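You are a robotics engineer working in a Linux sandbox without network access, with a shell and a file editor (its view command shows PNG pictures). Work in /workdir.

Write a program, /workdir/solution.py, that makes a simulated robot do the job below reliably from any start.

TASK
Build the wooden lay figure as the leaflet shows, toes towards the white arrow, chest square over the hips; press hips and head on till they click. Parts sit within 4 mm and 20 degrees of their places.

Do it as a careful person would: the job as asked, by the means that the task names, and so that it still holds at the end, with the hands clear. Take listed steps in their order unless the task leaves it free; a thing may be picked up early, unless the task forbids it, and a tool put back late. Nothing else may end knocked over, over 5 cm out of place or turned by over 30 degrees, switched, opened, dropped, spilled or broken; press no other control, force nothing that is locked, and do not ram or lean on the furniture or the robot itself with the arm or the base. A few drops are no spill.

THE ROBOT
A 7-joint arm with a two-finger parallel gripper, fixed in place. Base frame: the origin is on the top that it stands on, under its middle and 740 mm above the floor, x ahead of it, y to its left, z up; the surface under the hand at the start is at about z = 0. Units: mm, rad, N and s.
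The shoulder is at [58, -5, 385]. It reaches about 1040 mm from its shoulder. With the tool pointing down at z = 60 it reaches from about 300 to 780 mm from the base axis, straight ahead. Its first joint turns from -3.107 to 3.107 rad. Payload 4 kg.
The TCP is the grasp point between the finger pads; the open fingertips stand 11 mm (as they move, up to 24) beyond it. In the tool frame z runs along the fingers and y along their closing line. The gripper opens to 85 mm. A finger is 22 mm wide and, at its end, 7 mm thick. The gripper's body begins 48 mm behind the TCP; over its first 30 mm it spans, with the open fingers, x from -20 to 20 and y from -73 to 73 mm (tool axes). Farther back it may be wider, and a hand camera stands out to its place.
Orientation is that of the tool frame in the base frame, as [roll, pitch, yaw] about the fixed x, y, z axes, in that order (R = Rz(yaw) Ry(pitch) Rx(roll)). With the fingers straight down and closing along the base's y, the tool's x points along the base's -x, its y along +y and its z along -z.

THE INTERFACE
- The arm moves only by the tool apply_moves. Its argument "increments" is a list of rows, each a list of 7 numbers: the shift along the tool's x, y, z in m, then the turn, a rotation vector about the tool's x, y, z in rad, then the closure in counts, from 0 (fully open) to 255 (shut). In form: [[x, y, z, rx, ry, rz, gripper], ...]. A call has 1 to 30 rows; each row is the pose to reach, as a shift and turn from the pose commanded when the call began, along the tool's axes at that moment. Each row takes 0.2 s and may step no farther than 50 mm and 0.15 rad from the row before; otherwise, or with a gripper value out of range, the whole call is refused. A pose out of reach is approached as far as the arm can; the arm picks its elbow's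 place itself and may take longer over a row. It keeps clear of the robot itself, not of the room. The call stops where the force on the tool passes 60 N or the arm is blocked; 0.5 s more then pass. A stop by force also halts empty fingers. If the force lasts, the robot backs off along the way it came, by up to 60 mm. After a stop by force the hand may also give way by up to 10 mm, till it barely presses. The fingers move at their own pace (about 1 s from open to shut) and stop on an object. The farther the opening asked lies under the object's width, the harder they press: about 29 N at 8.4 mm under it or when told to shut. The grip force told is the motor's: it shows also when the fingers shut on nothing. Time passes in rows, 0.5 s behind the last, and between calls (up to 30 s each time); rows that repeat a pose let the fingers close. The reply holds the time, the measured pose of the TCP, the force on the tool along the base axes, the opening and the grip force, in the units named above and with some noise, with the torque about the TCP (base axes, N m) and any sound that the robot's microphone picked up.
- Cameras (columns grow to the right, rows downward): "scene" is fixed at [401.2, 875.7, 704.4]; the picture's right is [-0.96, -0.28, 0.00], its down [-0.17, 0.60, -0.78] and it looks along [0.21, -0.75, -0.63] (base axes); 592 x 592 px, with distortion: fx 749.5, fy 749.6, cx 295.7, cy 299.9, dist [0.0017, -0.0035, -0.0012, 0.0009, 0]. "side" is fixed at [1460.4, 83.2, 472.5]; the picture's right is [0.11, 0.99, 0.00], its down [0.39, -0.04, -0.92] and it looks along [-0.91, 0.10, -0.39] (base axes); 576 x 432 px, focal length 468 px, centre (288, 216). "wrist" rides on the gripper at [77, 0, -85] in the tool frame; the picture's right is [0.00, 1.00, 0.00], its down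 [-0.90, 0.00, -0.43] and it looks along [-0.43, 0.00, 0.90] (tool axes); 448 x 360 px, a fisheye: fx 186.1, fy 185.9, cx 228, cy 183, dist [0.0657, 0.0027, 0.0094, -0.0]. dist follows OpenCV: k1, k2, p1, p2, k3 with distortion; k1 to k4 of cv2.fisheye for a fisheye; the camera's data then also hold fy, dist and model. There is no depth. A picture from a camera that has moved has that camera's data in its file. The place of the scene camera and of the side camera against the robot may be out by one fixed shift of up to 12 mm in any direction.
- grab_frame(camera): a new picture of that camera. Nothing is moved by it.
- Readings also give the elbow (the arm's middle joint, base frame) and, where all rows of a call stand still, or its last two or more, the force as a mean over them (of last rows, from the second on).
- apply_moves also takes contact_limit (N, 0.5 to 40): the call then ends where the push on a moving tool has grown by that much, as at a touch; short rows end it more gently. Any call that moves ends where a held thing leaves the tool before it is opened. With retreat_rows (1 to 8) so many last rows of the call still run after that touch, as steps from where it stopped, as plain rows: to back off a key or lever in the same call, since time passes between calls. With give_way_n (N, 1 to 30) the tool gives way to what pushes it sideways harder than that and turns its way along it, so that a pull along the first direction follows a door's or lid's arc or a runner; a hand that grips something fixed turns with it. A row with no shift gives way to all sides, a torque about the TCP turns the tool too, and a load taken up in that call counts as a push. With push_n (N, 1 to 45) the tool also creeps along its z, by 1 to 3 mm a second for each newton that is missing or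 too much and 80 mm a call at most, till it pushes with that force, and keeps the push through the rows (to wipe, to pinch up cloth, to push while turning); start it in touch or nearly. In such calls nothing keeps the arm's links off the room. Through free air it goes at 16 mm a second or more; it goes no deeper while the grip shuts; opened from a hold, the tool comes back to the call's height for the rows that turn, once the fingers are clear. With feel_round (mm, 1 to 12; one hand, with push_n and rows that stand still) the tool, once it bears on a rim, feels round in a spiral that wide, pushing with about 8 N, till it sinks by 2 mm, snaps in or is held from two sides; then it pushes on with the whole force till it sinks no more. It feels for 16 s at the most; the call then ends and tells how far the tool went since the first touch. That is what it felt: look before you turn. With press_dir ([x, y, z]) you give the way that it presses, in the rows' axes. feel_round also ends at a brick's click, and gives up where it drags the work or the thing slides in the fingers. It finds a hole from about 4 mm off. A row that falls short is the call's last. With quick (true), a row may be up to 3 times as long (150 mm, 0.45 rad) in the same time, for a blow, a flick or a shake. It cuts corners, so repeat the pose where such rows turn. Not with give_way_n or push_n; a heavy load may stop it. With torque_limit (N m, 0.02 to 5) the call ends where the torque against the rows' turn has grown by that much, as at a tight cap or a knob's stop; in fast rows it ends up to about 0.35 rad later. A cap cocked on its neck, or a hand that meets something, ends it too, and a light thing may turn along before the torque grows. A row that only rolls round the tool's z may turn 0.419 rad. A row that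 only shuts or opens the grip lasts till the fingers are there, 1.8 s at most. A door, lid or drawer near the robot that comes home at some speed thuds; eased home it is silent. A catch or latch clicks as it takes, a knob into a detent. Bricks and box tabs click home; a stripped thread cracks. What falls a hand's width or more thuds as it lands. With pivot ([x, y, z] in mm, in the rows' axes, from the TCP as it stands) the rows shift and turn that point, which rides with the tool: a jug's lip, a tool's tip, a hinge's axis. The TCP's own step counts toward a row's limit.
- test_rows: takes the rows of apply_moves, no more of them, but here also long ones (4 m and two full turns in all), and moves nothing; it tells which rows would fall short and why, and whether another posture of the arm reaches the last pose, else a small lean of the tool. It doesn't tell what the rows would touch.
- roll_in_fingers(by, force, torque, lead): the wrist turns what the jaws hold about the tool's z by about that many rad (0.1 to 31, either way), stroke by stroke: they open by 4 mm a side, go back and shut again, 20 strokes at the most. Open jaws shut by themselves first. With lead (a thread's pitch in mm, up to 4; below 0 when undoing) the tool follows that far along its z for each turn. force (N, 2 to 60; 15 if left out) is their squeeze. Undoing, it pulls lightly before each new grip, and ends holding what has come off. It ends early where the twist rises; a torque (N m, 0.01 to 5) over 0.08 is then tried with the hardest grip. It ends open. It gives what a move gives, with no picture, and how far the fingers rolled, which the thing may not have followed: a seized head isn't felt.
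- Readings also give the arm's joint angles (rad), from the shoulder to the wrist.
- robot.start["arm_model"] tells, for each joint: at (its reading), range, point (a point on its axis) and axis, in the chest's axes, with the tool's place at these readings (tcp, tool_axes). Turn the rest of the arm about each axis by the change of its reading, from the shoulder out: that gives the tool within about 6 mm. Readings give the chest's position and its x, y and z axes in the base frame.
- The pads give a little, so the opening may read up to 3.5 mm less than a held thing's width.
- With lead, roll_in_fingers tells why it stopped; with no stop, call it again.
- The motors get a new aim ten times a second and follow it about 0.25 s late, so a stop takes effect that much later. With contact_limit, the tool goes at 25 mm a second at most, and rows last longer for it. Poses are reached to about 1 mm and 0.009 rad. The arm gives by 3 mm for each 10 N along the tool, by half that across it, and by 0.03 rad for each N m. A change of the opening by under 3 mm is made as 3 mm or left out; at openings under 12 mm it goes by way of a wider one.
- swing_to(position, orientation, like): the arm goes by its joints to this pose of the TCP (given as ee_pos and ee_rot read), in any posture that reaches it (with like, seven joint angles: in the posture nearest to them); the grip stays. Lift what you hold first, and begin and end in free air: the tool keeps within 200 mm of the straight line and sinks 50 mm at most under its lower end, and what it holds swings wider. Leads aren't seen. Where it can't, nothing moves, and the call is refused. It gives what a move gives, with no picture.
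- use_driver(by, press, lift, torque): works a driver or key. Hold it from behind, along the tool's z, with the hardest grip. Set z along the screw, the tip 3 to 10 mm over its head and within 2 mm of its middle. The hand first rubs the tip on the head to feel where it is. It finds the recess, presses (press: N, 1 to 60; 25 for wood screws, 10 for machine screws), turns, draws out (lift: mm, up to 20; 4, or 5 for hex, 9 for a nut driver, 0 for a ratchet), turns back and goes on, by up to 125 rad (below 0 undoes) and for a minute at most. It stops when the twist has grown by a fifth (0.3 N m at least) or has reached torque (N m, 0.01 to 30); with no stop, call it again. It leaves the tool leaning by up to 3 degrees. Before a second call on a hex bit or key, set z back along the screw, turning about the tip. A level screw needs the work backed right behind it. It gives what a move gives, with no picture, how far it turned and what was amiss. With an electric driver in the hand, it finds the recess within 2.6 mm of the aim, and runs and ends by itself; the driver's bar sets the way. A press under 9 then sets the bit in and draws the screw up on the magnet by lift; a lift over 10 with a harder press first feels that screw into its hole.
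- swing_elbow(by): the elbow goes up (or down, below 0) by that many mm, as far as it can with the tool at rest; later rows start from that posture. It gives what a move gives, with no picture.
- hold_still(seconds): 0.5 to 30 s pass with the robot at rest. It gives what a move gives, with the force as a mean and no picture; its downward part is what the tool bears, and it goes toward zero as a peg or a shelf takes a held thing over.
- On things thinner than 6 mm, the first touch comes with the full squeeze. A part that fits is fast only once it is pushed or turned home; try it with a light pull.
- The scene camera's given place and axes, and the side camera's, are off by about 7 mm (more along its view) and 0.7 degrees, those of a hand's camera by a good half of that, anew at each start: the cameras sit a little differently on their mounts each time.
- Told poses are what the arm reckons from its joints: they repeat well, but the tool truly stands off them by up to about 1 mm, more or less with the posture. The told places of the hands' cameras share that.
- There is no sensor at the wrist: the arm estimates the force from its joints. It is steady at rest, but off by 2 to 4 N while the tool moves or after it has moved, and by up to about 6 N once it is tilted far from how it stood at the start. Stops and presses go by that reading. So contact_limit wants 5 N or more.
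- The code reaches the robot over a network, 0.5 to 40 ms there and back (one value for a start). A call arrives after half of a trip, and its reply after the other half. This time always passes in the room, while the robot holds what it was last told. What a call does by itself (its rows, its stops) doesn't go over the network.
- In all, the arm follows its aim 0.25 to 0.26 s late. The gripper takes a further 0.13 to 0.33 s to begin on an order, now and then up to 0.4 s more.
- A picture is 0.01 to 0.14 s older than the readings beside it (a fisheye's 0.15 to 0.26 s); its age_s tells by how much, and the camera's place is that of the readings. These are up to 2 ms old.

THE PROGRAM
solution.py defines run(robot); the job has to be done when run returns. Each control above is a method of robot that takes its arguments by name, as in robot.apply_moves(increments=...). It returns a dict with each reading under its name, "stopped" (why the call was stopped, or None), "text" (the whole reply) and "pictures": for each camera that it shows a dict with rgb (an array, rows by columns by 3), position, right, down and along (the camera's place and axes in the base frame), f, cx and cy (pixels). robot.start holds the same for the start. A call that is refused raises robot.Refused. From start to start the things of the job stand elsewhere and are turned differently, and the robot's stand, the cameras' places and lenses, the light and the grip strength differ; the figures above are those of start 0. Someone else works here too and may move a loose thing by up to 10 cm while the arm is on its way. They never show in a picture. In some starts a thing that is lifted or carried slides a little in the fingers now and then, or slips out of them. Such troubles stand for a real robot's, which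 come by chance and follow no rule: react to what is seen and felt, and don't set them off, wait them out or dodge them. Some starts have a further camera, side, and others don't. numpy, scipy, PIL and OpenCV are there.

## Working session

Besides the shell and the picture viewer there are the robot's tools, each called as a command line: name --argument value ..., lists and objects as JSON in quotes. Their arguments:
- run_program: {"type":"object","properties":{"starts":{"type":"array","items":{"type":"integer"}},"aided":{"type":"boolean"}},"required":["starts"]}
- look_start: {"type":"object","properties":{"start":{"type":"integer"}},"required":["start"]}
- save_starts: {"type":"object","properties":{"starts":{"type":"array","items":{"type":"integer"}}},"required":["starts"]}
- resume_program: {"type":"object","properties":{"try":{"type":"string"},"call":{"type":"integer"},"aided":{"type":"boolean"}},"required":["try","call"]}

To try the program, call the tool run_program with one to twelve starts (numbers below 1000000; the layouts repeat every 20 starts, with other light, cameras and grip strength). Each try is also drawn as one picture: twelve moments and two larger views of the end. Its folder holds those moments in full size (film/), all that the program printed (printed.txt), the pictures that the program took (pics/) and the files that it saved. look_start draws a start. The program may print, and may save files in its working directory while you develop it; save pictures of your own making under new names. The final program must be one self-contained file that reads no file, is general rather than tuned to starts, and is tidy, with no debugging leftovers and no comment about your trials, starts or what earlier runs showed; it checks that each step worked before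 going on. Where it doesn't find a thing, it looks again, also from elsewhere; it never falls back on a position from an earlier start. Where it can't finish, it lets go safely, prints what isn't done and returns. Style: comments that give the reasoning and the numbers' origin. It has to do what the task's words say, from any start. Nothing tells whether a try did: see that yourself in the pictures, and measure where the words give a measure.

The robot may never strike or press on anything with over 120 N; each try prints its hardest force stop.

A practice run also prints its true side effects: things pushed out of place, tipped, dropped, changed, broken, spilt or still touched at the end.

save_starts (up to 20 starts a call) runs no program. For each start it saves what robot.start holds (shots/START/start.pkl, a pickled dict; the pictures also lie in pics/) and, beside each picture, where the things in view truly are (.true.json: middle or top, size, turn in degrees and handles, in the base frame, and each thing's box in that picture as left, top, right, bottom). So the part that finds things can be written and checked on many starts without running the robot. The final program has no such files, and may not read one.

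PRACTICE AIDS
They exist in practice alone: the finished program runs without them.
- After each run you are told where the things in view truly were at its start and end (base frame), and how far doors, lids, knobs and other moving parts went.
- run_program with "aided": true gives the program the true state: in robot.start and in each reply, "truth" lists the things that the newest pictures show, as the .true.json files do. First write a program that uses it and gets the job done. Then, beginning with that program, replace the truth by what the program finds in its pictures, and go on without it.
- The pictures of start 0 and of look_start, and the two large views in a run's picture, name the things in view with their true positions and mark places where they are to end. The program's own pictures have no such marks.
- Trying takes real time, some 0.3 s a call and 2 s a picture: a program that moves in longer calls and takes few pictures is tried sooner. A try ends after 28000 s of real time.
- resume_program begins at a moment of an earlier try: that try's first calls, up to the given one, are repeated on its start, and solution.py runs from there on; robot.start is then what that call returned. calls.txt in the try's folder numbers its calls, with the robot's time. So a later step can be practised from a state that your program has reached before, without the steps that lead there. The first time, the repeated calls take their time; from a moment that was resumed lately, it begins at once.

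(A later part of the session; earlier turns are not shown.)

```bash
cd /workdir; cat src/j_plan.py src/l_figure.py
```

```text
# --------------------------------------------------------------------------
# Choosing a grasp that serves both for taking a part up and for setting it down
# --------------------------------------------------------------------------

ALL_ROUND = [heading(yaw) for yaw in np.arange(24) * np.pi / 12]


def level_pinches(kind):
    """The pinches with a level closing line that a lying part offers: its two outermost points face each other."""
    hull, lying = SHAPES[kind].hull, rest_poses(kind)[0]
    for closing in np.array(ALL_ROUND) @ lying[:3, :3]:
        a, b = hull[np.argmax(hull @ closing)], hull[np.argmin(hull @ closing)]
        if angle(a - b, closing) < 0.3:  # well inside the friction cone of rubber on wood
            yield (a + b) / 2, [closing], (a - b) @ closing, 0.6


# Where a part can be pinched: (middle between the pads, closing lines, width, cost).
PINCHES = {
    "shin": [(41 * Z, ALL_ROUND, 18.2, 0), (31 * Z, [Z, -Z], 62.0, 0.6)],
    "thigh": [(41 * Z, ALL_ROUND, 22.0, 0), (28 * Z, [Z, -Z], 56.0, 0.6)],
    "hips": [(9 * Z, [X, -X], 52.2, 0), (9 * Z, [Y, -Y], 31.4, 0),
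             ([14, 0, 14], [Z, -Z], 28.0, 0.6), ([-14, 0, 14], [Z, -Z], 28.0, 0.6)],
    "ball": [(8 * Z, ALL_ROUND, 26.6, 0), (8 * Z, [Z, -Z], 16.0, 0.3)],
    "chest": [(40 * Z, [Y, -Y], 34.6, 0), (40 * Z, [X, -X], 57.8, 0.5), (25 * Z, [Z, -Z], 50.0, 0.6)],
    "arm": [([8.8, 0, 4], [X, -X], 28.4, 0), ([5, 0, 5.5], [Y, -Y], 13.8, 0),
            ([LIMB_X, 0, -52], [X, -X], 12.4, 0.3), ([LIMB_X, 0, -30], [X, -X], 12.8, 0.3)],
    "head": [(28 * Z, ALL_ROUND, 27.8, 0), *level_pinches("head")],
}
# Where on the pad the pinch lies: (back from the tip, off the pad's middle, cost). Near an edge it holds worse.
PADS = [(depth, side, deep + 0.05 * abs(side)) for depth, deep in ((11, 0), (7.5, 0.15), (5, 0.45), (3.5, 0.9))
        for side in (0, -3.5, 3.5, -7, 7)]
BACK_OFF = 45.0  # mm behind a grasp from which the hand comes in along its fingers
HOVER = 40.0     # mm over a part's way in at which the swings begin and end
LET_GO = 7.0     # mm by which the fingers open to let go
SQUEEZE = 9.0    # mm under a part's width at which they press their hardest


class Place:
    """Where a part is to go: the poses that will do, and how far it slides down into them.

    drop is how far above its seat the part may be let go, where the fingers have no room lower down,
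    and hover how far above it the swing ends.
    """

    def __init__(self, poses, depth=0.0, drop=0.0):
        self.poses, self.depth, self.drop, self.hover = poses, depth, drop, depth + HOVER


@dataclass
class Pick:
    """How to take a part: the tool's pose in the part's frame, and the posture at BACK_OFF behind it."""
    cost: float
    grasp: np.ndarray
    width: float
    opening: float
    posture: np.ndarray


@dataclass
class Put:
    """How to set a part down: which of the place's poses it gets, and the posture in which it hovers."""
    cost: float
    place: Place
    index: int
    drop: float
    posture: np.ndarray


@dataclass
class Plan:
    cost: float
    part: Body
    lift: float
    pick: Pick
    put: Put


@functools.lru_cache(maxsize=None)
def grasp_table(kind):
    """Tool poses in the part's frame, with their widths and costs: a row for each way in, a column for each pad."""
    pinches = [(axes(closing, np.cross(closing, Z if abs(closing[2]) < 1 else X), middle) @ turn(Y * lean), width, cost)
               for middle, closings, width, cost in PINCHES[kind]
               for closing in closings for lean in np.arange(48) * np.pi / 24]
    poses = np.array([[pose @ shift([side, 0, depth - finger_tip(width)]) for depth, side, _ in PADS]
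                      for pose, width, _ in pinches])
    widths, costs = np.array([pinch[1:] for pinch in pinches]).T
    return poses, widths, costs[:, None] + np.array(PADS)[:, 2]


def swept(width):
    """The room that the hand takes while it comes in or backs off along its fingers."""
    return hand_boxes(width) - [[0, 0, BACK_OFF], [0, 0, 0]]


def tight(gap):
    """The cost of passing something at this distance; 1.5 mm is what pictures and arm may be off together."""
    return np.where(gap > 1.5, 3 / np.clip(gap, 1.5, 6) - 0.5, np.inf)


class Planner:
    """Searches for the grasps that bring a part to one of some places; it keeps what it has worked out.

    After a failure, unrest adds a random cost to each way in and each goal, so that the next try is a different one.
    """

    def __init__(self, driver, part, places, unrest=0.0):
        self.driver, self.room, self.kin, self.part, self.unrest = driver, driver.room, driver.kin, part, unrest
        self.grasps, self.widths, costs = grasp_table(part.kind)
        self.costs = costs + unrest * driver.random.random((len(costs), 1))
        if places[0].depth:
            # A camera that looks across the bore has to judge the way in by distance, its weakest sense.
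            sight = unit((self.grasps[:, 0] @ MOUNT)[:, :3, 3] - mouth(part.kind))
            self.costs += 1.2 * np.maximum(0, 0.6 - sight[:, 2:])
        self.goals = [(place, index) for place in places for index in range(len(place.poses))]
        self.poses = np.concatenate([place.poses for place in places])
        self.whim = unrest * driver.random.random(len(self.poses))
        self.onward = self.rough_cost(self.poses @ self.grasps[:, None, 0])
        self.own, self.points = thin(part.shape.points, 3.0), self.room.points([part])
        self.near = self.room.around(self.points, self.poses[:, :3, 3])
        self.known = {}

    def rough_cost(self, tools):
        """A quick rating of tool poses: upright is best; infinite where the arm or the table plainly rules them out."""
        reach = np.linalg.norm(tools[..., :3, 3] - self.kin.wrist * tools[..., :3, 2] - self.kin.points[1], axis=-1)
        stretch = reach / (self.kin.upper + self.kin.fore)
        up = tools[..., 2, :]
        cost = 0.35 * np.arccos(np.clip(-up[..., 2], -1, 1)) ** 2 + 2 * np.abs(up[..., 1]) + 8 * np.maximum(stretch - 0.9, 0)
        lowest = np.minimum(up @ [-60, 0, -64, 1], up @ [100, 0, -80, 1])  # the corners of the hand's box and camera
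        possible = (stretch > 0.3) & (stretch < 0.985) & (up[..., 2] < 0.05) & (np.abs(up[..., 1]) < 0.45) & (lowest > 0)
        return np.where(possible, cost, np.inf)

    def floor_cost(self, tools, width):
        return 0.4 * tight(self.room.floor_gaps(tools, hand_boxes(width)) + 0.4)

    def posture_for(self, way):
        """(cost, posture): the easiest posture from which the arm can follow this way of tool poses."""
        postures = self.kin.postures(way[0])
        for q in postures[np.argsort(self.driver.effort(postures) + 2 * self.kin.strain(postures))][:4]:
            followed = self.driver.track(q, way)
            if followed is not None and self.room.arm_gap(followed, self.points) > 12:
                return self.kin.strain(followed).max(), q
        return np.inf, None

    def room_to_take(self, pose, grasp, width, lift, near):
        """(cost, opening) for coming in over the part at this pose and lifting it."""
        best, tool = (np.inf, None), pose @ grasp
        for spare in (6.0, 4.0, 2.5):
            boxes = swept(width + 2 * spare)
            if best[0] > tight(spare + 1):
                gap = min(self.room.gap(grasp, boxes, self.own, 6) + 1, self.room.gap(tool, boxes, near, 6),
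                          3 * self.room.floor_gap(tool, boxes))
                best = min(best, (tight(gap), width + 2 * spare), key=lambda choice: choice[0])
        rising = [shift(Z * height) @ tool for height in span(0, lift, 10)]
        return best if best[1] and self.room.gap(rising, hand_boxes(width), near, 2, 1.5) > 1.5 else (np.inf, None)

    def room_to_put(self, tool, width, place):
        """(cost, drop) for bringing the part down to its place and letting go of it."""
        best, boxes = (np.inf, None), swept(width + LET_GO)
        for drop in np.arange(0, place.drop + 0.1, 2.0):
            raised = shift(Z * drop) @ tool
            if best[0] > 0.08 * drop:
                cost = 0.08 * drop + tight(self.room.gap(raised, boxes, self.near, 6)) + self.floor_cost(raised, width)[0]
                above = [shift(Z * height) @ tool for height in span(drop, place.hover, 10)]
                if cost < best[0] and self.room.gap(above, hand_boxes(width), self.near, 2, 1.5) > 1.5:
                    best = (cost, drop)
        return best

    def once(self, method, tool, *more):
        """The method's answer for a tool pose, worked out once: turned parts give the same poses many times over."""
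        key = (method.__name__, np.round(tool + 1e-4, 2).tobytes())
            self.known[key] = method(tool, *more)

    def blocked(self, tool, width, near):
        """Whether something is in the hand's way, wherever on the pads the pinch lies."""
        return self.room.gap(tool, swept(width + 5) + [[7, 0, 0], [-7, 0, -7.5]], near, 2) < 1.5

    def posture_to_put(self, tool, place, drop):
        high, low = (shift(Z * height) @ tool for height in (place.hover, drop))
        return self.posture_for([high, low, low @ shift(-BACK_OFF * Z)])

    def open_goals(self, way):
        """The likeliest goals for a way in."""
        if way not in self.known:
            goals = [j for j in np.argsort(self.onward[way])[:12] if np.isfinite(self.onward[way, j])]
            tools = [shift(Z * self.goals[j][0].drop) @ self.poses[j] @ self.grasps[way, 0] for j in goals]
            self.known[way] = [j for j, tool in zip(goals, tools)
                               if not self.once(self.blocked, tool, self.widths[way], self.near)]
        return self.known[way]

    def put(self, grasp, width, budget=np.inf, goals=None):
        """The cheapest way under budget to set the part down from this grasp, or None.

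        Goals that turn out to be beyond the arm are struck from the list.
        """
        best, tools = None, self.poses @ grasp
        rough = self.rough_cost(tools) + self.whim
        goals = list(np.argsort(rough)) if goals is None else goals
        for j in goals[:]:
            place, index = self.goals[j]
            room, drop = self.once(self.room_to_put, tools[j], width, place) if rough[j] < budget else (np.inf, None)
            if rough[j] + room < budget:
                strain, posture = self.once(self.posture_to_put, tools[j], place, drop)
                if posture is None:
                    goals.remove(j)
                elif rough[j] + room + strain < budget:
                    best = Put(rough[j] + room + strain, place, index, drop, posture)
                    budget = best.cost - 0.05
        return best

    def direct(self, pose, lift=HOVER, budget=np.inf, patience=400):
        """The cheapest way found under budget to bring the part from this pose to a place in one grasp, or None."""
        # First the ways in that the arm reaches at both ends; then the pads that stay off the table.
        first = self.costs + self.rough_cost(pose @ self.grasps[:, 0])[:, None]
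        second = self.onward.min(1)
        first[first.min(1) + second >= budget] = np.inf
        for i in np.flatnonzero(np.isfinite(first[:, 0])):
            first[i] += self.floor_cost(pose @ self.grasps[i], self.widths[i])
        # Pads of one way in tend to fail together, so its later pads wait till other ways were tried.
        bound = first + second[:, None]
        order = np.argsort(bound + 0.12 * np.argsort(np.argsort(first, 1), 1), None)
        near = self.room.around(self.points, apply(pose, [self.part.shape.middle]))
        best, shut = None, {}
        for i, pad in zip(*np.unravel_index(order[np.isfinite(bound.flat[order])], bound.shape)):
            if bound[i, pad] >= budget:
                continue
            grasp, width, tool = self.grasps[i, pad], self.widths[i], pose @ self.grasps[i, pad]
            if i not in shut:
                shut[i] = self.blocked(pose @ self.grasps[i, 0], width, near)
            if shut[i] or not self.open_goals(i):
                continue
            patience -= 1
            if patience < 0:
                break
            room, opening = self.room_to_take(pose, grasp, width, lift, near)
            put = self.put(grasp, width, budget - first[i, pad] - room, self.open_goals(i)) if opening else None
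            if put:
                strain, posture = self.posture_for([tool @ shift(-BACK_OFF * Z), tool, shift(Z * lift) @ tool])
                pick, shut[i] = Pick(first[i, pad] + room + strain, grasp, width, opening, posture), posture is None
                if pick.cost + put.cost < budget:
                    best = Plan(pick.cost + put.cost, self.part, lift, pick, put)
                    budget, patience = best.cost - 0.05, min(patience, 60)
        return best

    def holds_good(self, plan):
        """Whether the hand still has room for the plan's grasp, now that things have been seen from close by."""
        near = self.room.around(self.points, [self.part.middle])
        room, opening = self.room_to_take(self.part.pose, plan.pick.grasp, plan.pick.width, plan.lift, near)
        plan.pick.opening = opening or plan.pick.opening
        return room < plan.pick.cost + 0.7

    def parking(self, rests=None):
        """Poses in which the part can rest on the board, at the roomiest spots within easy reach."""
        spots = apply(self.room.board.pose, grid(span(-270, 270, 20), span(-85, 85, 20), [BOARD_TOP]))
        free = cKDTree(self.room.points([self.part, "rim"])[:, :2]).query(spots[:, :2])[0] - self.part.shape.radius
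        worth = np.where(free > 10, np.minimum(free, 70) - 0.2 * np.abs(np.linalg.norm(spots, axis=1) - 540), -np.inf)
        if rests is None:
            rests = [rest @ twin for rest in safe_rests(self.part.kind) for twin in TWINS.get(self.part.kind, [np.eye(4)])]
        poses = []
        for _ in range(4):
            if worth.max() > -np.inf:
                spot = spots[worth.argmax()]
                worth[np.linalg.norm(spots - spot, axis=1) < 90] = -np.inf
                poses += [shift(spot) @ turn(Z * yaw) @ rest for yaw in np.arange(12) * np.pi / 6 for rest in rests]
        return np.array(poses).reshape(-1, 4, 4)

    def detour(self, lift=HOVER, budget=np.inf, patience=24):
        """The first leg of the cheapest way found that sets the part down on the board for a new grasp, or None."""
        poses = self.parking()
        there = self.costs[:, :1] + self.rough_cost(poses @ self.grasps[:, None, 0])
        first = (self.rough_cost(self.part.pose @ self.grasps[:, 0])[:, None] + there).min(0)
        bound = first + (there + self.onward.min(1)[:, None]).min(0)
        best, order = None, bound.copy()
        for _ in range(patience):
            if not np.isfinite(order).any():
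                break
            k = order.argmin()
            # Poses like one that was tried tend to fare alike, so they wait their turn.
            order += 0.3 * (np.sum(poses[:, :3, :3] * poses[k, :3, :3], (1, 2)) > 2.6) + 0.1 * (poses[:, 2, :3] @ poses[k, 2, :3] > 0.9)
            order[k] = np.inf
            second = self.direct(poses[k], budget=budget - first[k], patience=120)
            if second:
                leg = Planner(self.driver, self.part, [Place([poses[k]])], self.unrest)
                plan = leg.direct(self.part.pose, lift, budget - second.cost, 200)
                if plan:
                    plan.cost += second.cost
                    best, budget = plan, plan.cost - 0.25
        return best


# --------------------------------------------------------------------------
# The figure
# --------------------------------------------------------------------------

PLAY = 0.5  # mm that a part can shift on its rod


class Seat(Place):
    """A place in the figure, given in the frame of the body whose rod or hole makes it.

    twist is how far a part may be turned in it: by as much as moves the far side of what it
    carries by 2 mm, half of what the task allows.
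    """

    def __init__(self, figure, kind, carrier, local, depth, drop, twist=np.pi):
        self.figure, self.kind, self.carrier, self.local = figure, kind, carrier, local
        self.depth, self.drop, self.twist = depth, drop, twist
        # An arm's limb hangs beside the chest, so a swing must end with all of it above the chest.
        self.hover = max(depth + HOVER, 15 - SHAPES[kind].hull[:, 2].min())
        self.part, self.mended = None, 0
        self.clicks, self.clicked = kind in ("hips", "head"), False
        self.aside, self.high, self.turned = np.zeros(2), 0.0, 0.0  # how the part sits here

    @property
    def pose(self):
        return self.figure.body(self.carrier).pose @ self.local

    @property
    def poses(self):
        return self.pose @ np.array(alike(self.kind))

    def sitting(self, high, turned):
        """The pose of a part that sits this high and this far turned. An arm's weight tips it by its pin's play."""
        tipped = turn(Y * 0.035, -11 * Z) if self.kind == "arm" else np.eye(4)
        return self.pose @ shift([*self.aside, high]) @ turn(Z * turned) @ tipped

    def record(self, pose, high):
        """Keep what can be true of a fitted pose: the part can only turn on its rod, and shift by its play."""
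        off = inv(self.pose) @ nearest_alike(self.kind, pose, self.pose)
        aside = apply(off, mouth(self.kind) / 2)[:2]
        self.aside, self.high = aside / max(1, np.linalg.norm(aside) / PLAY), high
        self.turned = 0.0 if self.kind == "hips" else rotvec(off)[2]

    def sits_well(self):
        return self.high < 2.5 and abs(self.turned) < self.twist and self.clicked == self.clicks


class Figure:
    """The stand, and the seats in the order of the leaflet with what sits in them."""

    def __init__(self, stand):
        self.stand = stand
        legs = [X * x for x in (-LEG_X, LEG_X)]
        # Heights add up the parts' lengths; a depth is what then is left of the rod (or the pin's length).
        self.seats = [Seat(self, *row) for row in (
            *[("shin", "stand", shift(leg + DISC_TOP * Z), 125, 4, 0.18) for leg in legs],
            *[("thigh", "stand", shift(leg + 87 * Z), 63, 4) for leg in legs],
            ("hips", "stand", shift(143 * Z), 7, 0),
            ("ball", "hips", shift(28 * Z), 74, 8),
            ("chest", "hips", shift(44 * Z), 58, 4, 0.06),
            *[("arm", "chest", turn(Z * yaw) @ shift([SHOULDER_X, 0, 50]), 22, 12, 0.13) for yaw in (0, np.pi)],
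            ("head", "hips", shift(94 * Z), 8, 0))]

    @property
    def filled(self):
        return [seat for seat in self.seats if seat.part]

    @property
    def bodies(self):
        return [self.stand] + [seat.part for seat in self.filled]

    def body(self, kind):
        return next(body for body in self.bodies if body.kind == kind)

    def vacant(self, kind):
        """The empty seats for a kind of part whose rod or hole is there."""
        kinds = [body.kind for body in self.bodies]
        return [seat for seat in self.seats if seat.kind == kind and not seat.part and seat.carrier in kinds]

    def arrange(self):
        """Put each seated part where its seat has it; the arms go with the chest."""
        for seat in self.filled:
            seat.part.pose = seat.sitting(seat.high, seat.turned)

    def follow(self, views, others):
        """Fit the figure as a whole to the pictures, since the stand is loose; tells whether it was found."""
        group = Group(self.bodies)
        before, best = group.pose, (0.5, None)
        for reaches, doubt in (((4, 3, 2, 2), (1.5, 0.01)), ((12, 8, 5, 3, 2, 2), (8, 0.1))):
            group.pose = before
            match = fit([group], views, others, reaches, doubt, upright)[0]
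            note(" follow", len(views), match, group.seen, *gap6(before, group.pose))
            if group.seen < 60:  # too little of it shows to tell
                best = (1.0, before)
            elif match > best[0]:
                best = (match + 0.05, group.pose)
            if best[0] > 0.85:
                break
        group.pose = before if best[1] is None else axes(best[1][:3, 1], Z, best[1][:3, 3])
        return best[1] is not None

    def examine(self, seat, views, others, highest=0.0):
        """Fit the part in a seat, where it may have turned or hung up as high as highest; gives the best fit."""
        def tried(high, turned):
            part = Body(seat.kind, seat.sitting(high, turned))
            part.match = fit([part], views, others, (4, 3, 2, 2), (0.6, 0.1), threaded(part.pose))[0]
            # What shows counts for or against a pose; hanging up is rare, so it needs the clearer case.
            part.high, part.worth = high, (part.match - 0.5 - 0.06 * (high > 0)) * np.sqrt(min(part.seen, 100))
            return part

        others = [other for other in others if other is not seat.part]
        ways = [tried(high, seat.turned) for high in {0.0, seat.high}]
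        if highest > 2.5 or max(way.match for way in ways) < 0.8:
            ways += [tried(high, seat.turned) for high in np.arange(3, max(highest, min(seat.depth, 24)) + 1, 3)]
        best = max(ways, key=lambda way: way.worth)
        if best.match < 0.8 and seat.twist < np.pi:
            ways += [tried(high, turned) for high in {0.0, best.high} for turned in np.linspace(-1.2, 1.2, 9)]
        best = max(ways, key=lambda way: way.worth)
        if best.match > 0.6 and best.seen > 30:
            seat.record(best.pose, best.high)
            self.arrange()
        note("  exam", seat.kind, len(views), len(ways), best.match, best.seen, seat.aside, seat.high, np.degrees(seat.turned))
        return best


def threaded(pose):
    """A hold for fit: the part keeps this pose's lean and height, which pictures from above tell badly."""
    def hold(body):
        lean = np.column_stack([np.eye(6)[3:5], np.cross(body.pose[:3, 2], pose[:3, 2])[:2]]) / 0.01
        return np.vstack([lean, np.append(np.eye(6)[2], pose[2, 3] - body.pose[2, 3]) / 0.3])
    return hold
```

```bash
cd /workdir; head -c 29000 src/m_job.py
```

```text
# --------------------------------------------------------------------------
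# Knowing where things are
# --------------------------------------------------------------------------

# Shifts of the tool (its own axes) from which a second and a third picture may be taken.
GLANCES = grid([-30, 0, 30], [-55, -30, 0, 30, 55], [0, -30, -60])


class Watch:
    """Keeps track of the stand and the parts: those in the figure, the loose ones and the missing ones."""

    def __init__(self, driver):
        self.driver, self.room, self.survey = driver, driver.room, Survey(driver)
        self.figure, self.loose, self.missing = None, [], []
        # What has to be looked at before the work can go on.
        self.to_search = self.to_review = self.stand_lost = False

    @property
    def bodies(self):
        return self.loose + self.figure.bodies + [self.survey.holder, self.survey.leaflet]

    def begin(self):
        views = self.survey.first_look()
        self.figure = Figure(self.survey.stand)
        self.missing = [Body(kind, self.room.board.pose) for kind, count in PARTS.items() for _ in range(count)]
        self.find(views, (-440, -225), (440, 230))
        self.to_search = bool(self.missing)

    def sharpness(self, tool, points):
        """How well a picture with the tool at this pose would tell where the points are: a 3 x 3 weight."""
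        view, load = self.driver.view.moved(tool), self.driver.load
        seen = view.shows(points, 12)
        if load:
            seen[seen] = ~Body(load.kind, tool @ load.pose).hides(view.eye, points[seen])
        rays = points[seen] - view.eye
        rays /= np.sum(rays ** 2, 1, keepdims=True)
        return np.sum(rays ** 2) * np.eye(3) - rays.T @ rays

    def stereo(self, bodies):
        """Three pictures of the bodies: from the two places near by that add most, and last from where the tool is."""
        driver, views = self.driver, []
        home, points = driver.aim @ driver.drift, self.room.points()
        margin = min(5, 0.7 * driver.clearance(home, points))
        subject = np.vstack([thin(body.cloud(), body.shape.radius / 3) for body in bodies])
        tools = [shift(Z * rise) @ home @ shift(offset) for offset in GLANCES for rise in (0, 30)]
        options = [(tool, self.sharpness(tool, subject)) for tool in tools]
        known = self.sharpness(home, subject) + 1e-6 * np.eye(3)
        while options and len(views) < 2:
            tool, weight = options.pop(int(np.argmin([np.trace(inv(known + weight)) for _, weight in options])))
            if driver.can_glide([(driver.tool, tool), (home, tool)], points, margin):
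                driver.glide(tool)
                views.append(driver.look())
                known = known + weight
        driver.glide(home)
        return views + [driver.look()]

    def add(self, part):
        self.loose.append(part)
        self.room.note(part)

    def remove(self, part):
        """Take a part off the table or out of the figure."""
        self.room.clouds.pop(part, None)
        self.loose = [other for other in self.loose if other is not part]
        for seat in self.figure.filled:
            if seat.part is part:
                seat.part, seat.clicked = None, False

    def lose(self, part):
        note("LOST", part.kind)
        self.remove(part)
        self.missing.append(part)
        self.to_search = True

    def found(self, kind):
        self.missing.remove(next(part for part in self.missing if part.kind == kind))

    def roll_call(self, views):
        """Check the loose parts that the pictures show from near by; those that have gone are missing."""
        for part in self.loose[:]:
            near = [view for view in views if np.linalg.norm(view.eye - part.middle) < 330]
            probe = Body(part.kind, part.pose)
            match = fit([probe], near, [body for body in self.bodies if body is not part], (3, 2, 2), (1.5, 0.05))[0]
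            if probe.seen > 20 and match < 0.75: note("  roll", part.kind, len(near), match, probe.seen)
            if probe.seen > 20 and match < 0.4:
                self.lose(part)

    def follow_figure(self, views):
        self.stand_lost = not self.figure.follow(views, self.bodies)
        self.room.note(*self.figure.bodies)
        if self.stand_lost:
            raise Trouble("the stand is not where it was")

    def examine(self, seat, views, highest=0.0):
        best = self.figure.examine(seat, views, self.bodies, highest)
        self.room.note(*self.figure.bodies)
        return best

    def find(self, views, low, high, passes=3):
        wanted = [part.kind for part in self.missing]
        for part in find_parts(views, self.room, low, high, wanted, self.bodies, passes):
            note("found", part.kind, part.match, part.middle, part.pose[2, :3])
            self.found(part.kind)
            self.add(part)

    def search(self):
        """Look for the missing parts: round where one was last seen, then over the board, then over the whole table."""
        spot = self.missing[-1].middle * [1, 1, 0]
        local = apply(inv(self.room.board.pose), spot)[:2]
        if np.linalg.norm(spot[:2] - self.figure.stand.pose[:2, 3]) < DISC_RADIUS:
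            self.review()
        for take_views, low, high, passes in ((lambda: self.survey.around(spot), local - 150, local + 150, 2),
                                              (self.survey.overview, (-440, -235), (440, 230), 2),
                                              (lambda: self.survey.overview(525, 200, -200), (-640, -260), (640, 400), 3)):
            if self.missing:
                views = take_views()
                self.roll_call(views)
                self.find(views, low, high, passes)
        self.to_search = False

    def find_stand(self):
        views = self.survey.around(self.figure.stand.pose[:3, 3])
        if not self.figure.follow(views, self.bodies):
            Group(self.figure.bodies).pose = find_stand(views, self.room.board).pose
        self.follow_figure(views)

    def review(self):
        """Look at the figure from all sides, and check every part in it."""
        figure = self.figure
        top = max(body.cloud()[:, 2].max() for body in figure.bodies)
        views = self.survey.circle(figure.stand.pose, top)
        note("REVIEW", len(views))
        for _ in range(2):  # the parts' turns and the figure's place are found by turns
            self.follow_figure(views)
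            fits = [(seat, self.examine(seat, views)) for seat in figure.filled]
        for seat, best in fits:
            # A part that has clicked, or that bears another, is there whatever the pictures say.
            sure = seat.clicked or seat.kind not in ("arm", figure.filled[-1].kind)
            if best.match < 0.45 and best.seen > 60 and not sure:
                self.lose(seat.part)
        # A part that is missed may be in its seat after all.
        for part in self.missing[:]:
            for seat in figure.vacant(part.kind):
                best = self.examine(seat, views)
                if part in self.missing and best.match > 0.75 and best.seen > 60:
                    self.missing.remove(part)
                    self.seat(part, seat)
        self.to_review = False

    def seat(self, part, seat):
        seat.part = part
        self.figure.arrange()
        self.room.note(*self.figure.bodies)


# --------------------------------------------------------------------------
# The job
# --------------------------------------------------------------------------

# Where the way in is felt for: a honeycomb of 1.5 mm, nearest first. Along x, the way the camera
# looks, errors are half as large again as along y, where the fingers centre the part.
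PROBES = sorted(grid(range(-4, 5), range(-3, 4)) @ [[1.5, 0], [0.75, 1.3]], key=lambda p: np.hypot(p[0], 1.5 * p[1]))[:13]


class Job:
    """Does, step by step, whatever the state of things says is next."""

    def __init__(self, robot):
        self.driver = Driver(robot)
        self.room, self.watch = self.driver.room, Watch(self.driver)
        # The held part: its pose in the tool frame and the fingers' opening when it was last sure.
        self.held = self.first_hold = self.grip_width = None
        self.fumbles = 0  # how often it could not be set down from this grasp
        self.unrest = 0.0

    @property
    def figure(self):
        return self.watch.figure

    @property
    def in_hand(self):
        return self.driver.load.pose

    def next_step(self):
        """The step to do next, or None where all is done that can be."""
        watch = self.watch
        if not self.figure:
            return watch.begin
        if watch.stand_lost:
            return watch.find_stand
        if self.held:
            return self.put_down
        if watch.to_search:
            return watch.search
        if watch.to_review:
            return watch.review
        for seat in self.figure.filled:
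            if not seat.sits_well() and seat.mended < 3:
                return functools.partial(self.mend, seat)
        for seat in self.figure.seats:
            if not seat.part:
                return functools.partial(self.bring, seat.kind)
        return None

    # ---- Choosing ----

    def planner(self, part, places):
        return Planner(self.driver, part, places, self.unrest)

    def cover(self, part):
        """The loose parts that lie on top of this one."""
        own = part.cloud()
        below = cKDTree(own[:, :2])

        def covers(points):
            distance, nearest = below.query(points[:, :2], distance_upper_bound=2.0)
            over = np.isfinite(distance)
            return over.sum() > 5 and points[over, 2].mean() > own[nearest[over], 2].mean() + 3
        return [other for other in self.watch.loose if other is not part and covers(other.cloud())]

    def choose(self, kind):
        """The next move towards filling a seat of this kind."""
        loose, vacant = self.watch.loose, self.figure.vacant(kind)
        parts = [part for part in loose if part.kind == kind]
        if not parts:
            self.watch.to_search = True
            raise Trouble(f"the {kind} is nowhere to be seen")
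        # A lying part suits fewer seats than a standing one, so it has the first choice.
        for group in ([part for part in parts if part.pose[2, 2] < 0.7], [part for part in parts if part.pose[2, 2] >= 0.7]):
            planners = [self.planner(part, vacant) for part in group if not self.cover(part)]
            best = cheapest(planner.direct(planner.part.pose) for planner in planners)
            # A second grasp costs about as much as one tight spot does.
            if not best or best.cost > 1.5:
                best = cheapest(planner.detour(budget=best.cost - 1 if best else np.inf) for planner in planners) or best
            if best:
                return best
        # A lying arm can be hung from one side only; so the arm that hangs there moves to the other shoulder.
        for seat in self.figure.filled:
            plan = seat.kind == kind == "arm" and self.planner(seat.part, vacant).direct(seat.part.pose, seat.hover)
            if plan:
                return plan
        # Failing all that, the part, or what covers or crowds it, is moved to a roomier spot.
        for part in sorted(loose, key=lambda other: min(np.linalg.norm(other.middle - part.middle) for part in parts)):
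            if not self.cover(part):
                spots = self.planner(part, vacant).parking()
                plan = len(spots) and self.planner(part, [Place(spots)]).direct(part.pose)
                if plan:
                    self.unrest += 0.3
                    return plan
        raise Trouble(f"there is no way to take the {kind}")

    # ---- Taking ----

    def go(self, posture):
        self.driver.get_clear()
        route = self.driver.route(posture)
        if route is None:
            raise Trouble("there is no clear way for the arm")
        self.driver.swing(route)

    def bring(self, kind):
        plan = self.choose(kind)
        note("PLAN", plan.part.kind, type(plan.put.place).__name__, desc(plan))
        self.approach(plan)
        self.take(plan)
        self.deliver(plan.put)

    def approach(self, plan):
        """Come to BACK_OFF behind the grasp, and see from there just where the part is."""
        driver, watch, part, before = self.driver, self.watch, plan.part, plan.part.pose
        seat = next((seat for seat in self.figure.filled if seat.part is part), None)
        driver.get_clear()
        driver.grip(plan.pick.opening)
        if not seat:
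            # Someone may have moved things, so the hand looks before it goes down among them.
            back = part.pose @ plan.pick.grasp @ shift(-BACK_OFF * Z)
            above = driver.track(plan.pick.posture, [shift(Z * height) @ back for height in (40, 80)])
            route = above is not None and driver.route(above[-1])
            if route:
                driver.swing(route)
                watch.roll_call([driver.look()])
        if watch.to_search:
            raise Trouble("something has been moved")
        self.go(plan.pick.posture)
        views = watch.stereo([part])
        if seat:
            watch.follow_figure(views)
            if seat.carrier == "chest":
                watch.examine(self.seat_of("chest"), views)
            watch.examine(seat, views)
        else:
            best_fit(part, views, [body for body in watch.bodies if body is not part])
            note("take", part.kind, len(views), part.match, *gap6(before, part.pose))
            self.room.note(part)
            if part.match < 0.6:
                watch.lose(part)
            watch.roll_call(views)
        if (watch.to_search or pose_gap(part.kind, before, part.pose) > 8
                or not self.planner(part, [plan.put.place]).holds_good(plan)):
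            tidy(part)
            raise Trouble(f"the {part.kind} does not lie as was thought")

    def seat_of(self, kind):
        return next(seat for seat in self.figure.seats if seat.kind == kind)

    def take(self, plan):
        """Grasp the part and lift it."""
        driver, part, pick = self.driver, plan.part, plan.pick
        tool = part.pose @ pick.grasp
        back = tool @ shift(-BACK_OFF * Z)
        driver.glide(back)
        stopped = driver.glide(tool, contact_limit=8)
        note(" at", stopped and driver.reading["stopped"], *gap6(tool, driver.tool))
        self.first_hold = inv(driver.tool) @ part.pose
        arrived = np.linalg.norm(driver.tool[:3, 3] - tool[:3, 3]) < 3
        if arrived:
            driver.grip(pick.width - SQUEEZE)
            driver.rest()
        note(" width", driver.width, pick.width, driver.reading["gripper_force"], *gap6(tool, driver.tool))
        if not arrived or abs(driver.width - pick.width) > 4:
            driver.grip(pick.opening)
            driver.glide(back)
            raise Trouble(f"the fingers did not get hold of the {part.kind}")
        self.held, self.grip_width, self.fumbles = part, driver.width, 0
        driver.load = Body(part.kind, self.first_hold)
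        if plan.lift:
            self.watch.remove(part)
            driver.nudge(Z * plan.lift, step=10)
            self.check_hold(driver.look())

    def check_grip(self):
        """Empty fingers shut to the opening that was asked, and hardly press."""
        driver, part = self.driver, self.held
        part.pose = driver.tool @ self.in_hand
        if driver.width < self.grip_width - 5 and driver.reading["gripper_force"] < 5:
            self.held = driver.load = None
            self.watch.lose(part)
            raise Trouble(f"the {part.kind} slipped out of the fingers")

    def check_hold(self, view):
        """See how the part sits in the fingers now.

        One picture tells distance and lean badly, so the pose at the grasp stays the starting
        point, till the picture plainly shows that the part has slid.
        """
        self.check_grip()
        seen, now = view.carried[0], self.in_hand
        seen.pose = view.tool @ self.first_hold
        match = fit([seen], [view], (), (4, 3, 2, 2), (1.0, 0.025))[0]
        first = match
        if match > 0.6 and seen.seen > 20:
            now = inv(view.tool) @ seen.pose
        if match < 0.8:
            seen.pose = view.tool @ self.first_hold
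            slid = fit([seen], [view], (), (10, 7, 5, 3, 2, 2), (3.0, 0.1))[0]
            if slid > max(0.7, match + 0.15) and seen.seen > 20:
                now, match = inv(view.tool) @ seen.pose, slid
                self.first_hold = now = nearest_alike(seen.kind, now, self.in_hand)
        now = nearest_alike(seen.kind, now, self.in_hand)
        note(" hold", first, match, seen.seen, apply(now, mouth(seen.kind)) - apply(self.in_hand, mouth(seen.kind)),
             np.degrees(rotvec(now @ inv(self.in_hand))), self.driver.width)
        self.driver.load.pose, seen.pose = now, view.tool @ now

    # ---- Setting down ----

    def put_down(self):
        """Find a place for the held part as it now sits in the fingers: its seat if that can be, else the board."""
        part = self.held
        self.check_hold(self.driver.look())
        self.fumbles += 1
        due = next((seat.kind for seat in self.figure.seats if not seat.part), None)
        vacant = self.figure.vacant(due) if due == part.kind and self.fumbles < 3 else []
        put = vacant and self.planner(part, vacant).put(inv(self.in_hand), self.grip_width)
        # At worst it is set down just as it is held, and falls over.
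        for rests in ([rest @ twin for rest in safe_rests(part.kind) for twin in alike(part.kind)],
                      [grounded(part.kind, part.pose)]):
            spots = [] if put else self.planner(part, self.figure.seats[:1]).parking(rests)
            if len(spots):
                put = self.planner(part, [Place(spots, drop=12)]).put(inv(self.in_hand), self.grip_width)
        if not put:
            raise Trouble(f"there is no place for the {part.kind}")
        note("PUT", part.kind, type(put.place).__name__, put.cost)
        self.deliver(put)

    def deliver(self, put):
        self.go(put.posture)
        if isinstance(put.place, Seat):
            self.insert(put.place, put)
        else:
            self.park(put.place.poses[put.index], put.drop)

    def park(self, pose, drop):
        """Set the held part down on the board."""
        driver, part = self.driver, self.held
        view = driver.look()
        self.check_hold(view)
        self.watch.roll_call([view])
        stopped = driver.glide(shift(Z * drop) @ pose @ inv(self.in_hand), contact_limit=5)
        note(" parked", stopped, *gap6(pose @ inv(self.in_hand), driver.tool))
        self.let_go()
        part.pose = pose
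        self.watch.add(tidy(part))

    def insert(self, seat, put):
        """Bring the hovering part into its seat."""
        driver, watch, views = self.driver, self.watch, []

        def aim(new):
            views.extend(new)
            self.check_hold(views[-1])
            watch.follow_figure(views)
            if seat.carrier == "chest":
                watch.examine(self.seat_of("chest"), views)
            return seat.poses[put.index] @ inv(self.in_hand)

        tool = aim(watch.stereo(self.figure.bodies))
        # A last look from just over the way in sees the part and the figure with the same errors.
        if driver.glide(shift(Z * (seat.depth + 10)) @ tool, contact_limit=8):
            driver.glide(shift(Z * seat.hover) @ tool)
            raise Trouble(f"the {seat.kind} met something on its way down")
        tool = aim([driver.look()])
        driver.clicked = False
        self.lower(seat, self.feel_in(seat, tool), put.drop)

    def feel_in(self, seat, tool):
        """Start the held part on its rod or in its hole; gives the tool's pose for the seat as it was felt.

        The chamfers catch about 1 mm. Where the part bears on the rim instead, it is lifted and tried
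        a little aside: sliding it there would drag the loose stand along.
        """
        driver = self.driver

        def sunk():
            return tool[2, 3] + seat.depth - driver.tool[2, 3]

        across = axes(tool[:3, 1], Z)[:3, :2]
        for offset in PROBES:
            # The hips have two holes; where they catch but stick, they are tried turned a little either way.
            for twist in (0, 0.045, -0.045) if seat.kind == "hips" else (0,):
                tried = shift(across @ offset) @ turn(Z * twist, seat.pose[:3, 3]) @ tool
                driver.glide(shift(Z * (seat.depth + 3)) @ tried, step=15)
                stopped = driver.glide(shift(Z * (seat.depth - 5)) @ tried, step=1.0, contact_limit=5)
                note(" probe", offset, twist, stopped, driver.tool[:3, 3] - tool[:3, 3] - Z * seat.depth, driver.reading["force"])
                self.check_grip()
                # Below the rim it is in the chamfer, or at the head's catch, and a firmer push may do it.
                caught = sunk() > -0.3
                if stopped and caught and sunk() < 3.5:
                    driver.push_down(10, 4.5 - sunk())
                if not stopped or sunk() > 3.5:
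                    return shift((driver.tool - tried)[:3, 3] * [1, 1, 0]) @ tried
                driver.nudge(3 * Z)
                if not caught and not twist:
                    break
        driver.glide(shift(Z * (seat.depth + 5)) @ tool)
        driver.glide(shift(Z * seat.hover) @ tool, step=15)
        self.fumbles += 2  # a new grasp gives a new look at the part
        raise Trouble(f"the {seat.kind} did not find its way in")

    def lower(self, seat, tool, drop):
        """Bring the part down to its seat, press it home if it is one that clicks, let go and look at it."""
        driver, watch, part = self.driver, self.watch, self.held
        if seat.clicks:
            # The click is under 6 mm away. The pads begin to slide at about 28 N, so only a repeated try comes near that.
            driver.push_down(18 + 4 * seat.mended)
            seat.clicked = driver.clicked
            note(" pressed", seat.clicked, driver.tool[:3, 3] - tool[:3, 3], driver.reading["force"])
        elif driver.tool[2, 3] > tool[2, 3] + drop + 2:
            stopped = driver.glide(shift(Z * (drop + 0.5)) @ tool, step=5, contact_limit=10)
            note(" down", stopped and driver.reading["stopped"], driver.tool[:3, 3] - tool[:3, 3], driver.reading["force"], extra(driver.reading))
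        high = 0 if seat.clicked else driver.tool[2, 3] - tool[2, 3]
        self.let_go()
        seat.aside, seat.high, seat.turned = np.zeros(2), 0.0, 0.0
        watch.seat(part, seat)
        watch.to_review = True
        views = watch.stereo([part])
        watch.follow_figure(views)
        best = watch.examine(seat, views, high)
        note(" seated", seat.kind, len(views), best.match, best.seen)
        # Where these pictures leave a doubt, and whenever the figure is complete, it is looked at from all sides.
        watch.to_review = best.match < 0.7 or best.seen < 30 or all(seat.part for seat in self.figure.seats)
        self.unrest = 0.0

    def let_go(self):
        driver = self.driver
        driver.grip(self.grip_width + LET_GO)
        self.held = driver.load = None
        driver.glide(driver.aim @ driver.drift @ shift(-BACK_OFF * Z), step=10)

    def mend(self, seat):
        """Take a seated part again, turn it right and push it down."""
        driver, part = self.driver, seat.part
        seat.mended += 1
        note("MEND", seat.kind, seat.high, np.degrees(seat.turned), seat.clicked)
        plan = self.planner(part, [Place([seat.sitting(0, 0)])]).direct(part.pose, 0)
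        if not plan:
            raise Trouble(f"there is no way to take the {seat.kind} again")
        note("PLAN", desc(plan))
        self.approach(plan)
        if not seat.sits_well():
            self.take(plan)
            tool = seat.sitting(0, 0) @ inv(self.in_hand)
            driver.glide(shift(Z * (driver.tool[2, 3] - tool[2, 3])) @ tool)
            driver.clicked = False
            self.lower(seat, tool, 0)


def cheapest(plans):
    return min((plan for plan in plans if plan), key=lambda plan: plan.cost, default=None)
```

```bash
cd /workdir; tail -c +29001 src/m_job.py; echo -------; cat w/exp1.py; echo -----; cat w/dev_hook.py; echo ----; cat w/dbg.py w/lg.py w/sm.py w/pl.py w/det.py w/mk.sh w/bld.sh
```

```text
-------
RESUME=None
def run(robot):
    t=time.time()
    if RESUME:
        robot=Rec(robot,RESUME[1]); job=undump('/workdir/runs/%s/ck%d.pkl'%RESUME); job.driver.reading=robot.start
    else:
        robot=Rec(robot); job=Job(robot)
    try:
        fails=0
        for i in range(60):
            step=job.next_step()
            if not step: note('END'); break
            if job.figure: job.watch.survey.views=[]; dump(job,'ck%d.pkl'%robot.n)
            try: step()
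            except Trouble as e:
                note('TROUBLE',e); fails+=1; job.unrest+=.1
                if fails>9 or robot.n>1500: break
    except Exception: traceback.print_exc()
    finally:
        dump(dict(job=job,log=robot.log,views=ALLVIEWS),'log.pkl'); print(round(time.time()-t),round(robot.t))
-----

import pickle, time, traceback, io, os
np.set_printoptions(suppress=True, precision=2, linewidth=200)
NOTES=[]
def note(*a):
    NOTES.append(' '.join(str(np.round(x,2)) if isinstance(x,(float,np.ndarray,np.floating)) else str(x) for x in a))
    with open('notes.txt','a') as f: f.write('%d %s\n'%(Rec.me.n if Rec.me else 0,NOTES[-1]))
def gap6(a,b):
    return b[:3,3]-a[:3,3], np.degrees(rotvec(b@inv(a)))
def extra(r):
    std=('clock','ee_','force','mean force','ft_t','gripper_','joint','elbow','chest')
    return ' | '.join(l for l in r['text'].split('\n') if not l.startswith(std))
class Rec:
    me=None
    def __init__(s,robot,n=0): s.r=robot; s.start=robot.start; s.Refused=robot.Refused; s.n=n; s.log=[]; s.t=0; Rec.me=s
    def __getattr__(s,name):
        f=getattr(s.r,name)
        def g(**k):
            s.n+=1; t=time.time()
            r=f(**k); s.t+=time.time()-t
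            s.log.append((s.n,name,k,{a:b for a,b in r.items() if a not in('pictures',)}))
            return r
        return g
class Pk(pickle.Pickler):
    def persistent_id(s,o):
        if isinstance(o,type) and globals().get(o.__name__) is o and o.__module__==View.__module__: return ('c',o.__name__)
        if isinstance(o,Shape): return ('s',[k for k,v in SHAPES.items() if v is o][0])
        if isinstance(o,Rec): return ('r',0)
class Un(pickle.Unpickler):
    def persistent_load(s,p): return globals()[p[1]] if p[0]=='c' else SHAPES[p[1]] if p[0]=='s' else Rec.me
def _get(s):
    d=dict(s.__dict__); d.update(field=None,maps=None,lab=None); d['rgb']=cv2.imencode('.png',s.rgb)[1]; return d
def _set(s,d):
    s.__dict__.update(d); s.rgb=cv2.imdecode(d['rgb'],1)
    s.lab=cv2.GaussianBlur(cv2.cvtColor(s.rgb.astype(np.float32)/255,cv2.COLOR_RGB2Lab),(0,0),0.6)*np.float32([1,2,2])
View.__getstate__,View.__setstate__=_get,_set
def dump(o,f):
    with open(f,'wb') as h: Pk(h,4).dump(o)
def undump(f): return Un(open(f,'rb')).load()
ALLVIEWS=[]
def _cp(s):
    o=View.__new__(View); o.__dict__.update(s.__dict__); return o
View.__copy__=_cp
class Frozen:
    def __init__(s,d): s.d=d
    def thaw(s):
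        o=View.__new__(View); _set(o,s.d); return o
_look=Driver.look
def look(s,camera='wrist'):
    v=_look(s,camera); v.n=Rec.me.n; ALLVIEWS.append(Frozen(_get(v))); return v
Driver.look=look
def blockers(d,t,w,skip=()):
    o=[(getattr(k,'kind',k),round(float(d.room.gap(t,swept(w),c)),1)) for k,c in d.room.clouds.items() if k not in skip]
    return ' '.join('%s:%s'%x for x in o if x[1]<6)+' floor:%.1f'%d.room.floor_gap(t,swept(w))
def desc(p):
    if not p: return 'NONE'
    g=p.put.place.poses[p.put.index]
    return 'c%.1f(%.1f %.1f) L%d,%d d%d o%.0f-%.0f'%(p.cost,p.pick.cost,p.put.cost,np.degrees(angle((p.part.pose@p.pick.grasp)[:3,2],-Z)),np.degrees(angle((g@p.pick.grasp)[:3,2],-Z)),p.put.drop,p.pick.opening,p.pick.width)
----
from lg import *
job=CK(sys.argv[1],int(sys.argv[2])); kind=sys.argv[3]; w=job.watch
vac=job.figure.vacant(kind); print('vacant',[s.pose[:3,3] for s in vac])
for p in w.loose:
    if p.kind!=kind: continue
    print(kind,p.middle,'local',apply(inv(job.room.board.pose),p.middle),'up',p.pose[2,:3],'zaxis',p.pose[:3,2],'cover',[c.kind for c in job.cover(p)])
    pl=job.planner(p,vac); t=time.time()
    print(' direct',desc(pl.direct(p.pose)),round(time.time()-t,1)); t=time.time()
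    print(' detour',desc(pl.detour()),round(time.time()-t,1)); t=time.time()
    print(' park',desc(job.planner(p,[Place(pl.parking())]).direct(p.pose)),round(time.time()-t,1))
    P=pl.parking(); ok=[desc(pl.direct(T,patience=120)) for T in P[:24]]; print(' from parking',P[0][:3,3],[o for o in ok if o!='NONE'][:6],sum(o!='NONE' for o in ok))
import sys
exec(open('/workdir/w/core.py').read()); exec(open('/workdir/w/dev_hook.py').read())
from mont import mont
def draw(b,w,others=(),size=130,s=3,at=None):
    bs=b if isinstance(b,list) else [b]
    c=w.project(bs[0].middle if at is None else at); o=np.round(c)-size//2
    im=cv2.warpAffine(w.rgb[...,::-1].copy(),np.float32([[s,0,-o[0]*s],[0,s,-o[1]*s]]),(int(size*s),int(size*s)),flags=cv2.INTER_CUBIC)
    for b in bs:
      for u in (w.project(b.outline(w,others)[0])-o)*s: cv2.circle(im,tuple(np.round(u*8).astype(int)),5,(255,0,0),-1,cv2.LINE_AA,3)
    return im
class Lazy(dict):
    def __getitem__(s,n):
        v=dict.__getitem__(s,n)
        if isinstance(v,Frozen): v=v.thaw(); s[n]=v
        return v
def L(run):
    D=undump(f'/workdir/runs/{run}/log.pkl'); D['V']=Lazy({(v.d['n'] if isinstance(v,Frozen) else v.n):v for v in D['views']}); D['R']={x[0]:x[3] for x in D['log']}; return D
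def CK(run,n):
    import glob,re
    c=max(c for c in (int(re.findall(r'ck(\d+)',f)[0]) for f in glob.glob(f'/workdir/runs/{run}/ck*.pkl')) if c<=n)
    return undump(f'/workdir/runs/{run}/ck{c}.pkl')
def show(log,a,b):
    for n,name,k,r in log:
        if a<=n<=b and name!='grab_frame':
            inc=k.get('increments'); kk={x:y for x,y in k.items() if x not in('increments','like','orientation')}
            print(n,name[:5],(len(inc),(np.array(inc[-1][:6])*1000).round(1)) if inc else '',kk,r.get('clock'),r.get('ee_pos'),r.get('ee_rot'),r.get('force'),r.get('gripper_width'),extra(r)[:300])
import sys,re,glob,os
# compact story of a run: plans, probes, presses, troubles
for run in sorted(os.path.basename(d) for a in sys.argv[1:] for d in glob.glob('/workdir/runs/'+a+'*')):
    out=[];pr=0;push=None
    for l in open(f'/workdir/runs/{run}/notes.txt'):
        w=l.split()
        if len(w)<2: continue
        k=w[1]
        if k=='probe': pr+=1; continue
        if k=='push': push=w[4]; continue
        if pr>1: out.append('p%d'%pr)
        pr=0
        if k=='PLAN': out.append('| %s %s%s %s'%(w[0],w[2][:5] if w[3] in('Seat','Place') else '','>B' if w[3]=='Place' else '',w[-3]))
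        elif k=='pressed': out.append('%s@%s'%('click' if w[2]=='True' else 'NOCLICK',push))
        elif k=='seated' and float(w[4])<.85: out.append('ok%s'%w[4])
        elif k in('TROUBLE','LOST','MEND','REVIEW','END','DROP','PUT'): out.append('[%s %s]'%(w[0],' '.join(w[1+(k=='TROUBLE'):])[:60]))
        elif k=='found' and int(w[0])>80: out.append('found '+w[2])
    p=open(f'/workdir/runs/{run}/printed.txt').read()
    print(run,' '.join(out),p[-600:] if 'Traceback' in p else '')
from det import *
import os
class R:
    def __init__(s,st): s.start=st
def world(s):
    V,L,T,room,known=scene(s)
    d=Driver(R(start(s%20))); d.room.board=room.board; d.room.stand=known[1]
    P,C=pickle.load(open(f'parts{s}.pkl','rb')); parts=[Body(*p) for p in P]
    d.room.note(*known,Body('pins',L['board']),*parts); d.room.clouds['cloth']=C
    return d,parts,known[1]
def desc(p):
    if not p: return 'NONE'
    g=p.put.place.poses[p.put.index]
    return 'c%.1f(%.1f %.1f) L%d,%d d%d o%.0f-%.0f'%(p.cost,p.pick.cost,p.put.cost,np.degrees(angle((p.part.pose@p.pick.grasp)[:3,2],-Z)),np.degrees(angle((g@p.pick.grasp)[:3,2],-Z)),p.put.drop,p.pick.opening,p.pick.width)
if __name__=='__main__':
  for s in map(int,sys.argv[1:]):
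    d,parts,stand=world(s); S=stand.pose
    print('\nstart',s)
    for k,locs,depth,drop in [('shin',[shift([x,0,25]) for x in(-LEG_X,LEG_X)],125,4),('thigh',[shift([x,0,87]) for x in(-LEG_X,LEG_X)],63,4),('hips',[shift(Z*143)],7,0),('ball',[shift(Z*171)],74,8),('chest',[shift(Z*187)],58,4),
        ('arm',[shift([21,0,237]),shift([-21,0,237])@turn(Z*np.pi)],22,12),('head',[shift(Z*237)],8,0)]:
        places=[Place([S@l@a for a in alike(k)],depth,drop) for l in locs]
        for b in [b for b in parts if b.kind==k]:
            if k in ROUND:
                if k=='ball' and b.pose[2,2]<0: b.pose=b.pose@TWINS['ball'][1]
                if abs(b.pose[2,2])<.99: b.pose=axes(Z,b.pose[:3,2],b.pose[:3,3])
            t=time.time(); pl=Planner(d,b,places); p=pl.direct(b.pose); t=time.time()-t
            if not p or p.cost>1.2:
                print('  ',k,'%.1fs'%t,desc(p),end='')
                t=time.time(); q=pl.detour(budget=p.cost-.7 if p else np.inf); t=time.time()-t
                print('  detour %.1fs'%t,desc(q),q and q.put.place.poses[0][2,:3].round(1),end='')
                if q:
                    b.pose=q.put.place.poses[0]; p=pl.direct(b.pose); print('  then',desc(p),end='')
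                print()
            if p: places.remove(p.put.place); b.pose=p.put.place.poses[p.put.index]
            else: b.pose=places.pop().poses[0]
            d.room.note(b)
from ld import *
import sys
class K: pass
def scene(s):
    V,L,T=load(s); room=Room(None); room.board=Body('board',L['board']); room.stand=Body("stand",L["stand"])
    known=[Body('holder',L['board']),Body('stand',L['stand']),Body('leaflet',L['leaflet'])]
    return V,L,T,room,known
if __name__=='__main__':
  ims=[]
  for s in map(int,sys.argv[1:]):
    V,L,T,room,known=scene(s); t=time.time()
    found=find_parts(V[3:],room,(-440,-225),(440,230),[k for k,n in PARTS.items() for _ in range(n)],known)
    print(s,len(found),round(time.time()-t,1))
    for b in sorted(found,key=lambda b:list(PARTS).index(b.kind)):
        tt=min([t for t in T if t['name'].endswith(b.kind)],key=lambda t:np.linalg.norm(t['centre']-b.middle))
        e=np.linalg.norm(b.middle-tt['centre']); dt=np.degrees(angle(b.pose[:3,2],Z))-tt['tilt']
        if e>2.5 or abs(dt)>3 or b.match<.85: print('  ',b.kind,(b.middle-tt['centre']).round(1),round(dt),tt['tilt'],'%.2f %.2f'%(b.match,b.filled))
        ims.append(draw(b,nearest_views(V,b.middle,1)[0],known,88,2))
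    ims+=[ims[-1]*0]*(10-len(found))
  mont(ims,'a.png',10)
cd /workdir; sh w/bld.sh; cat w/core.py w/dev_hook.py w/${1:-exp1}.py > solution.py; python -m py_compile solution.py
cd /workdir; cat src/[a-z]_*.py > w/core.py
```

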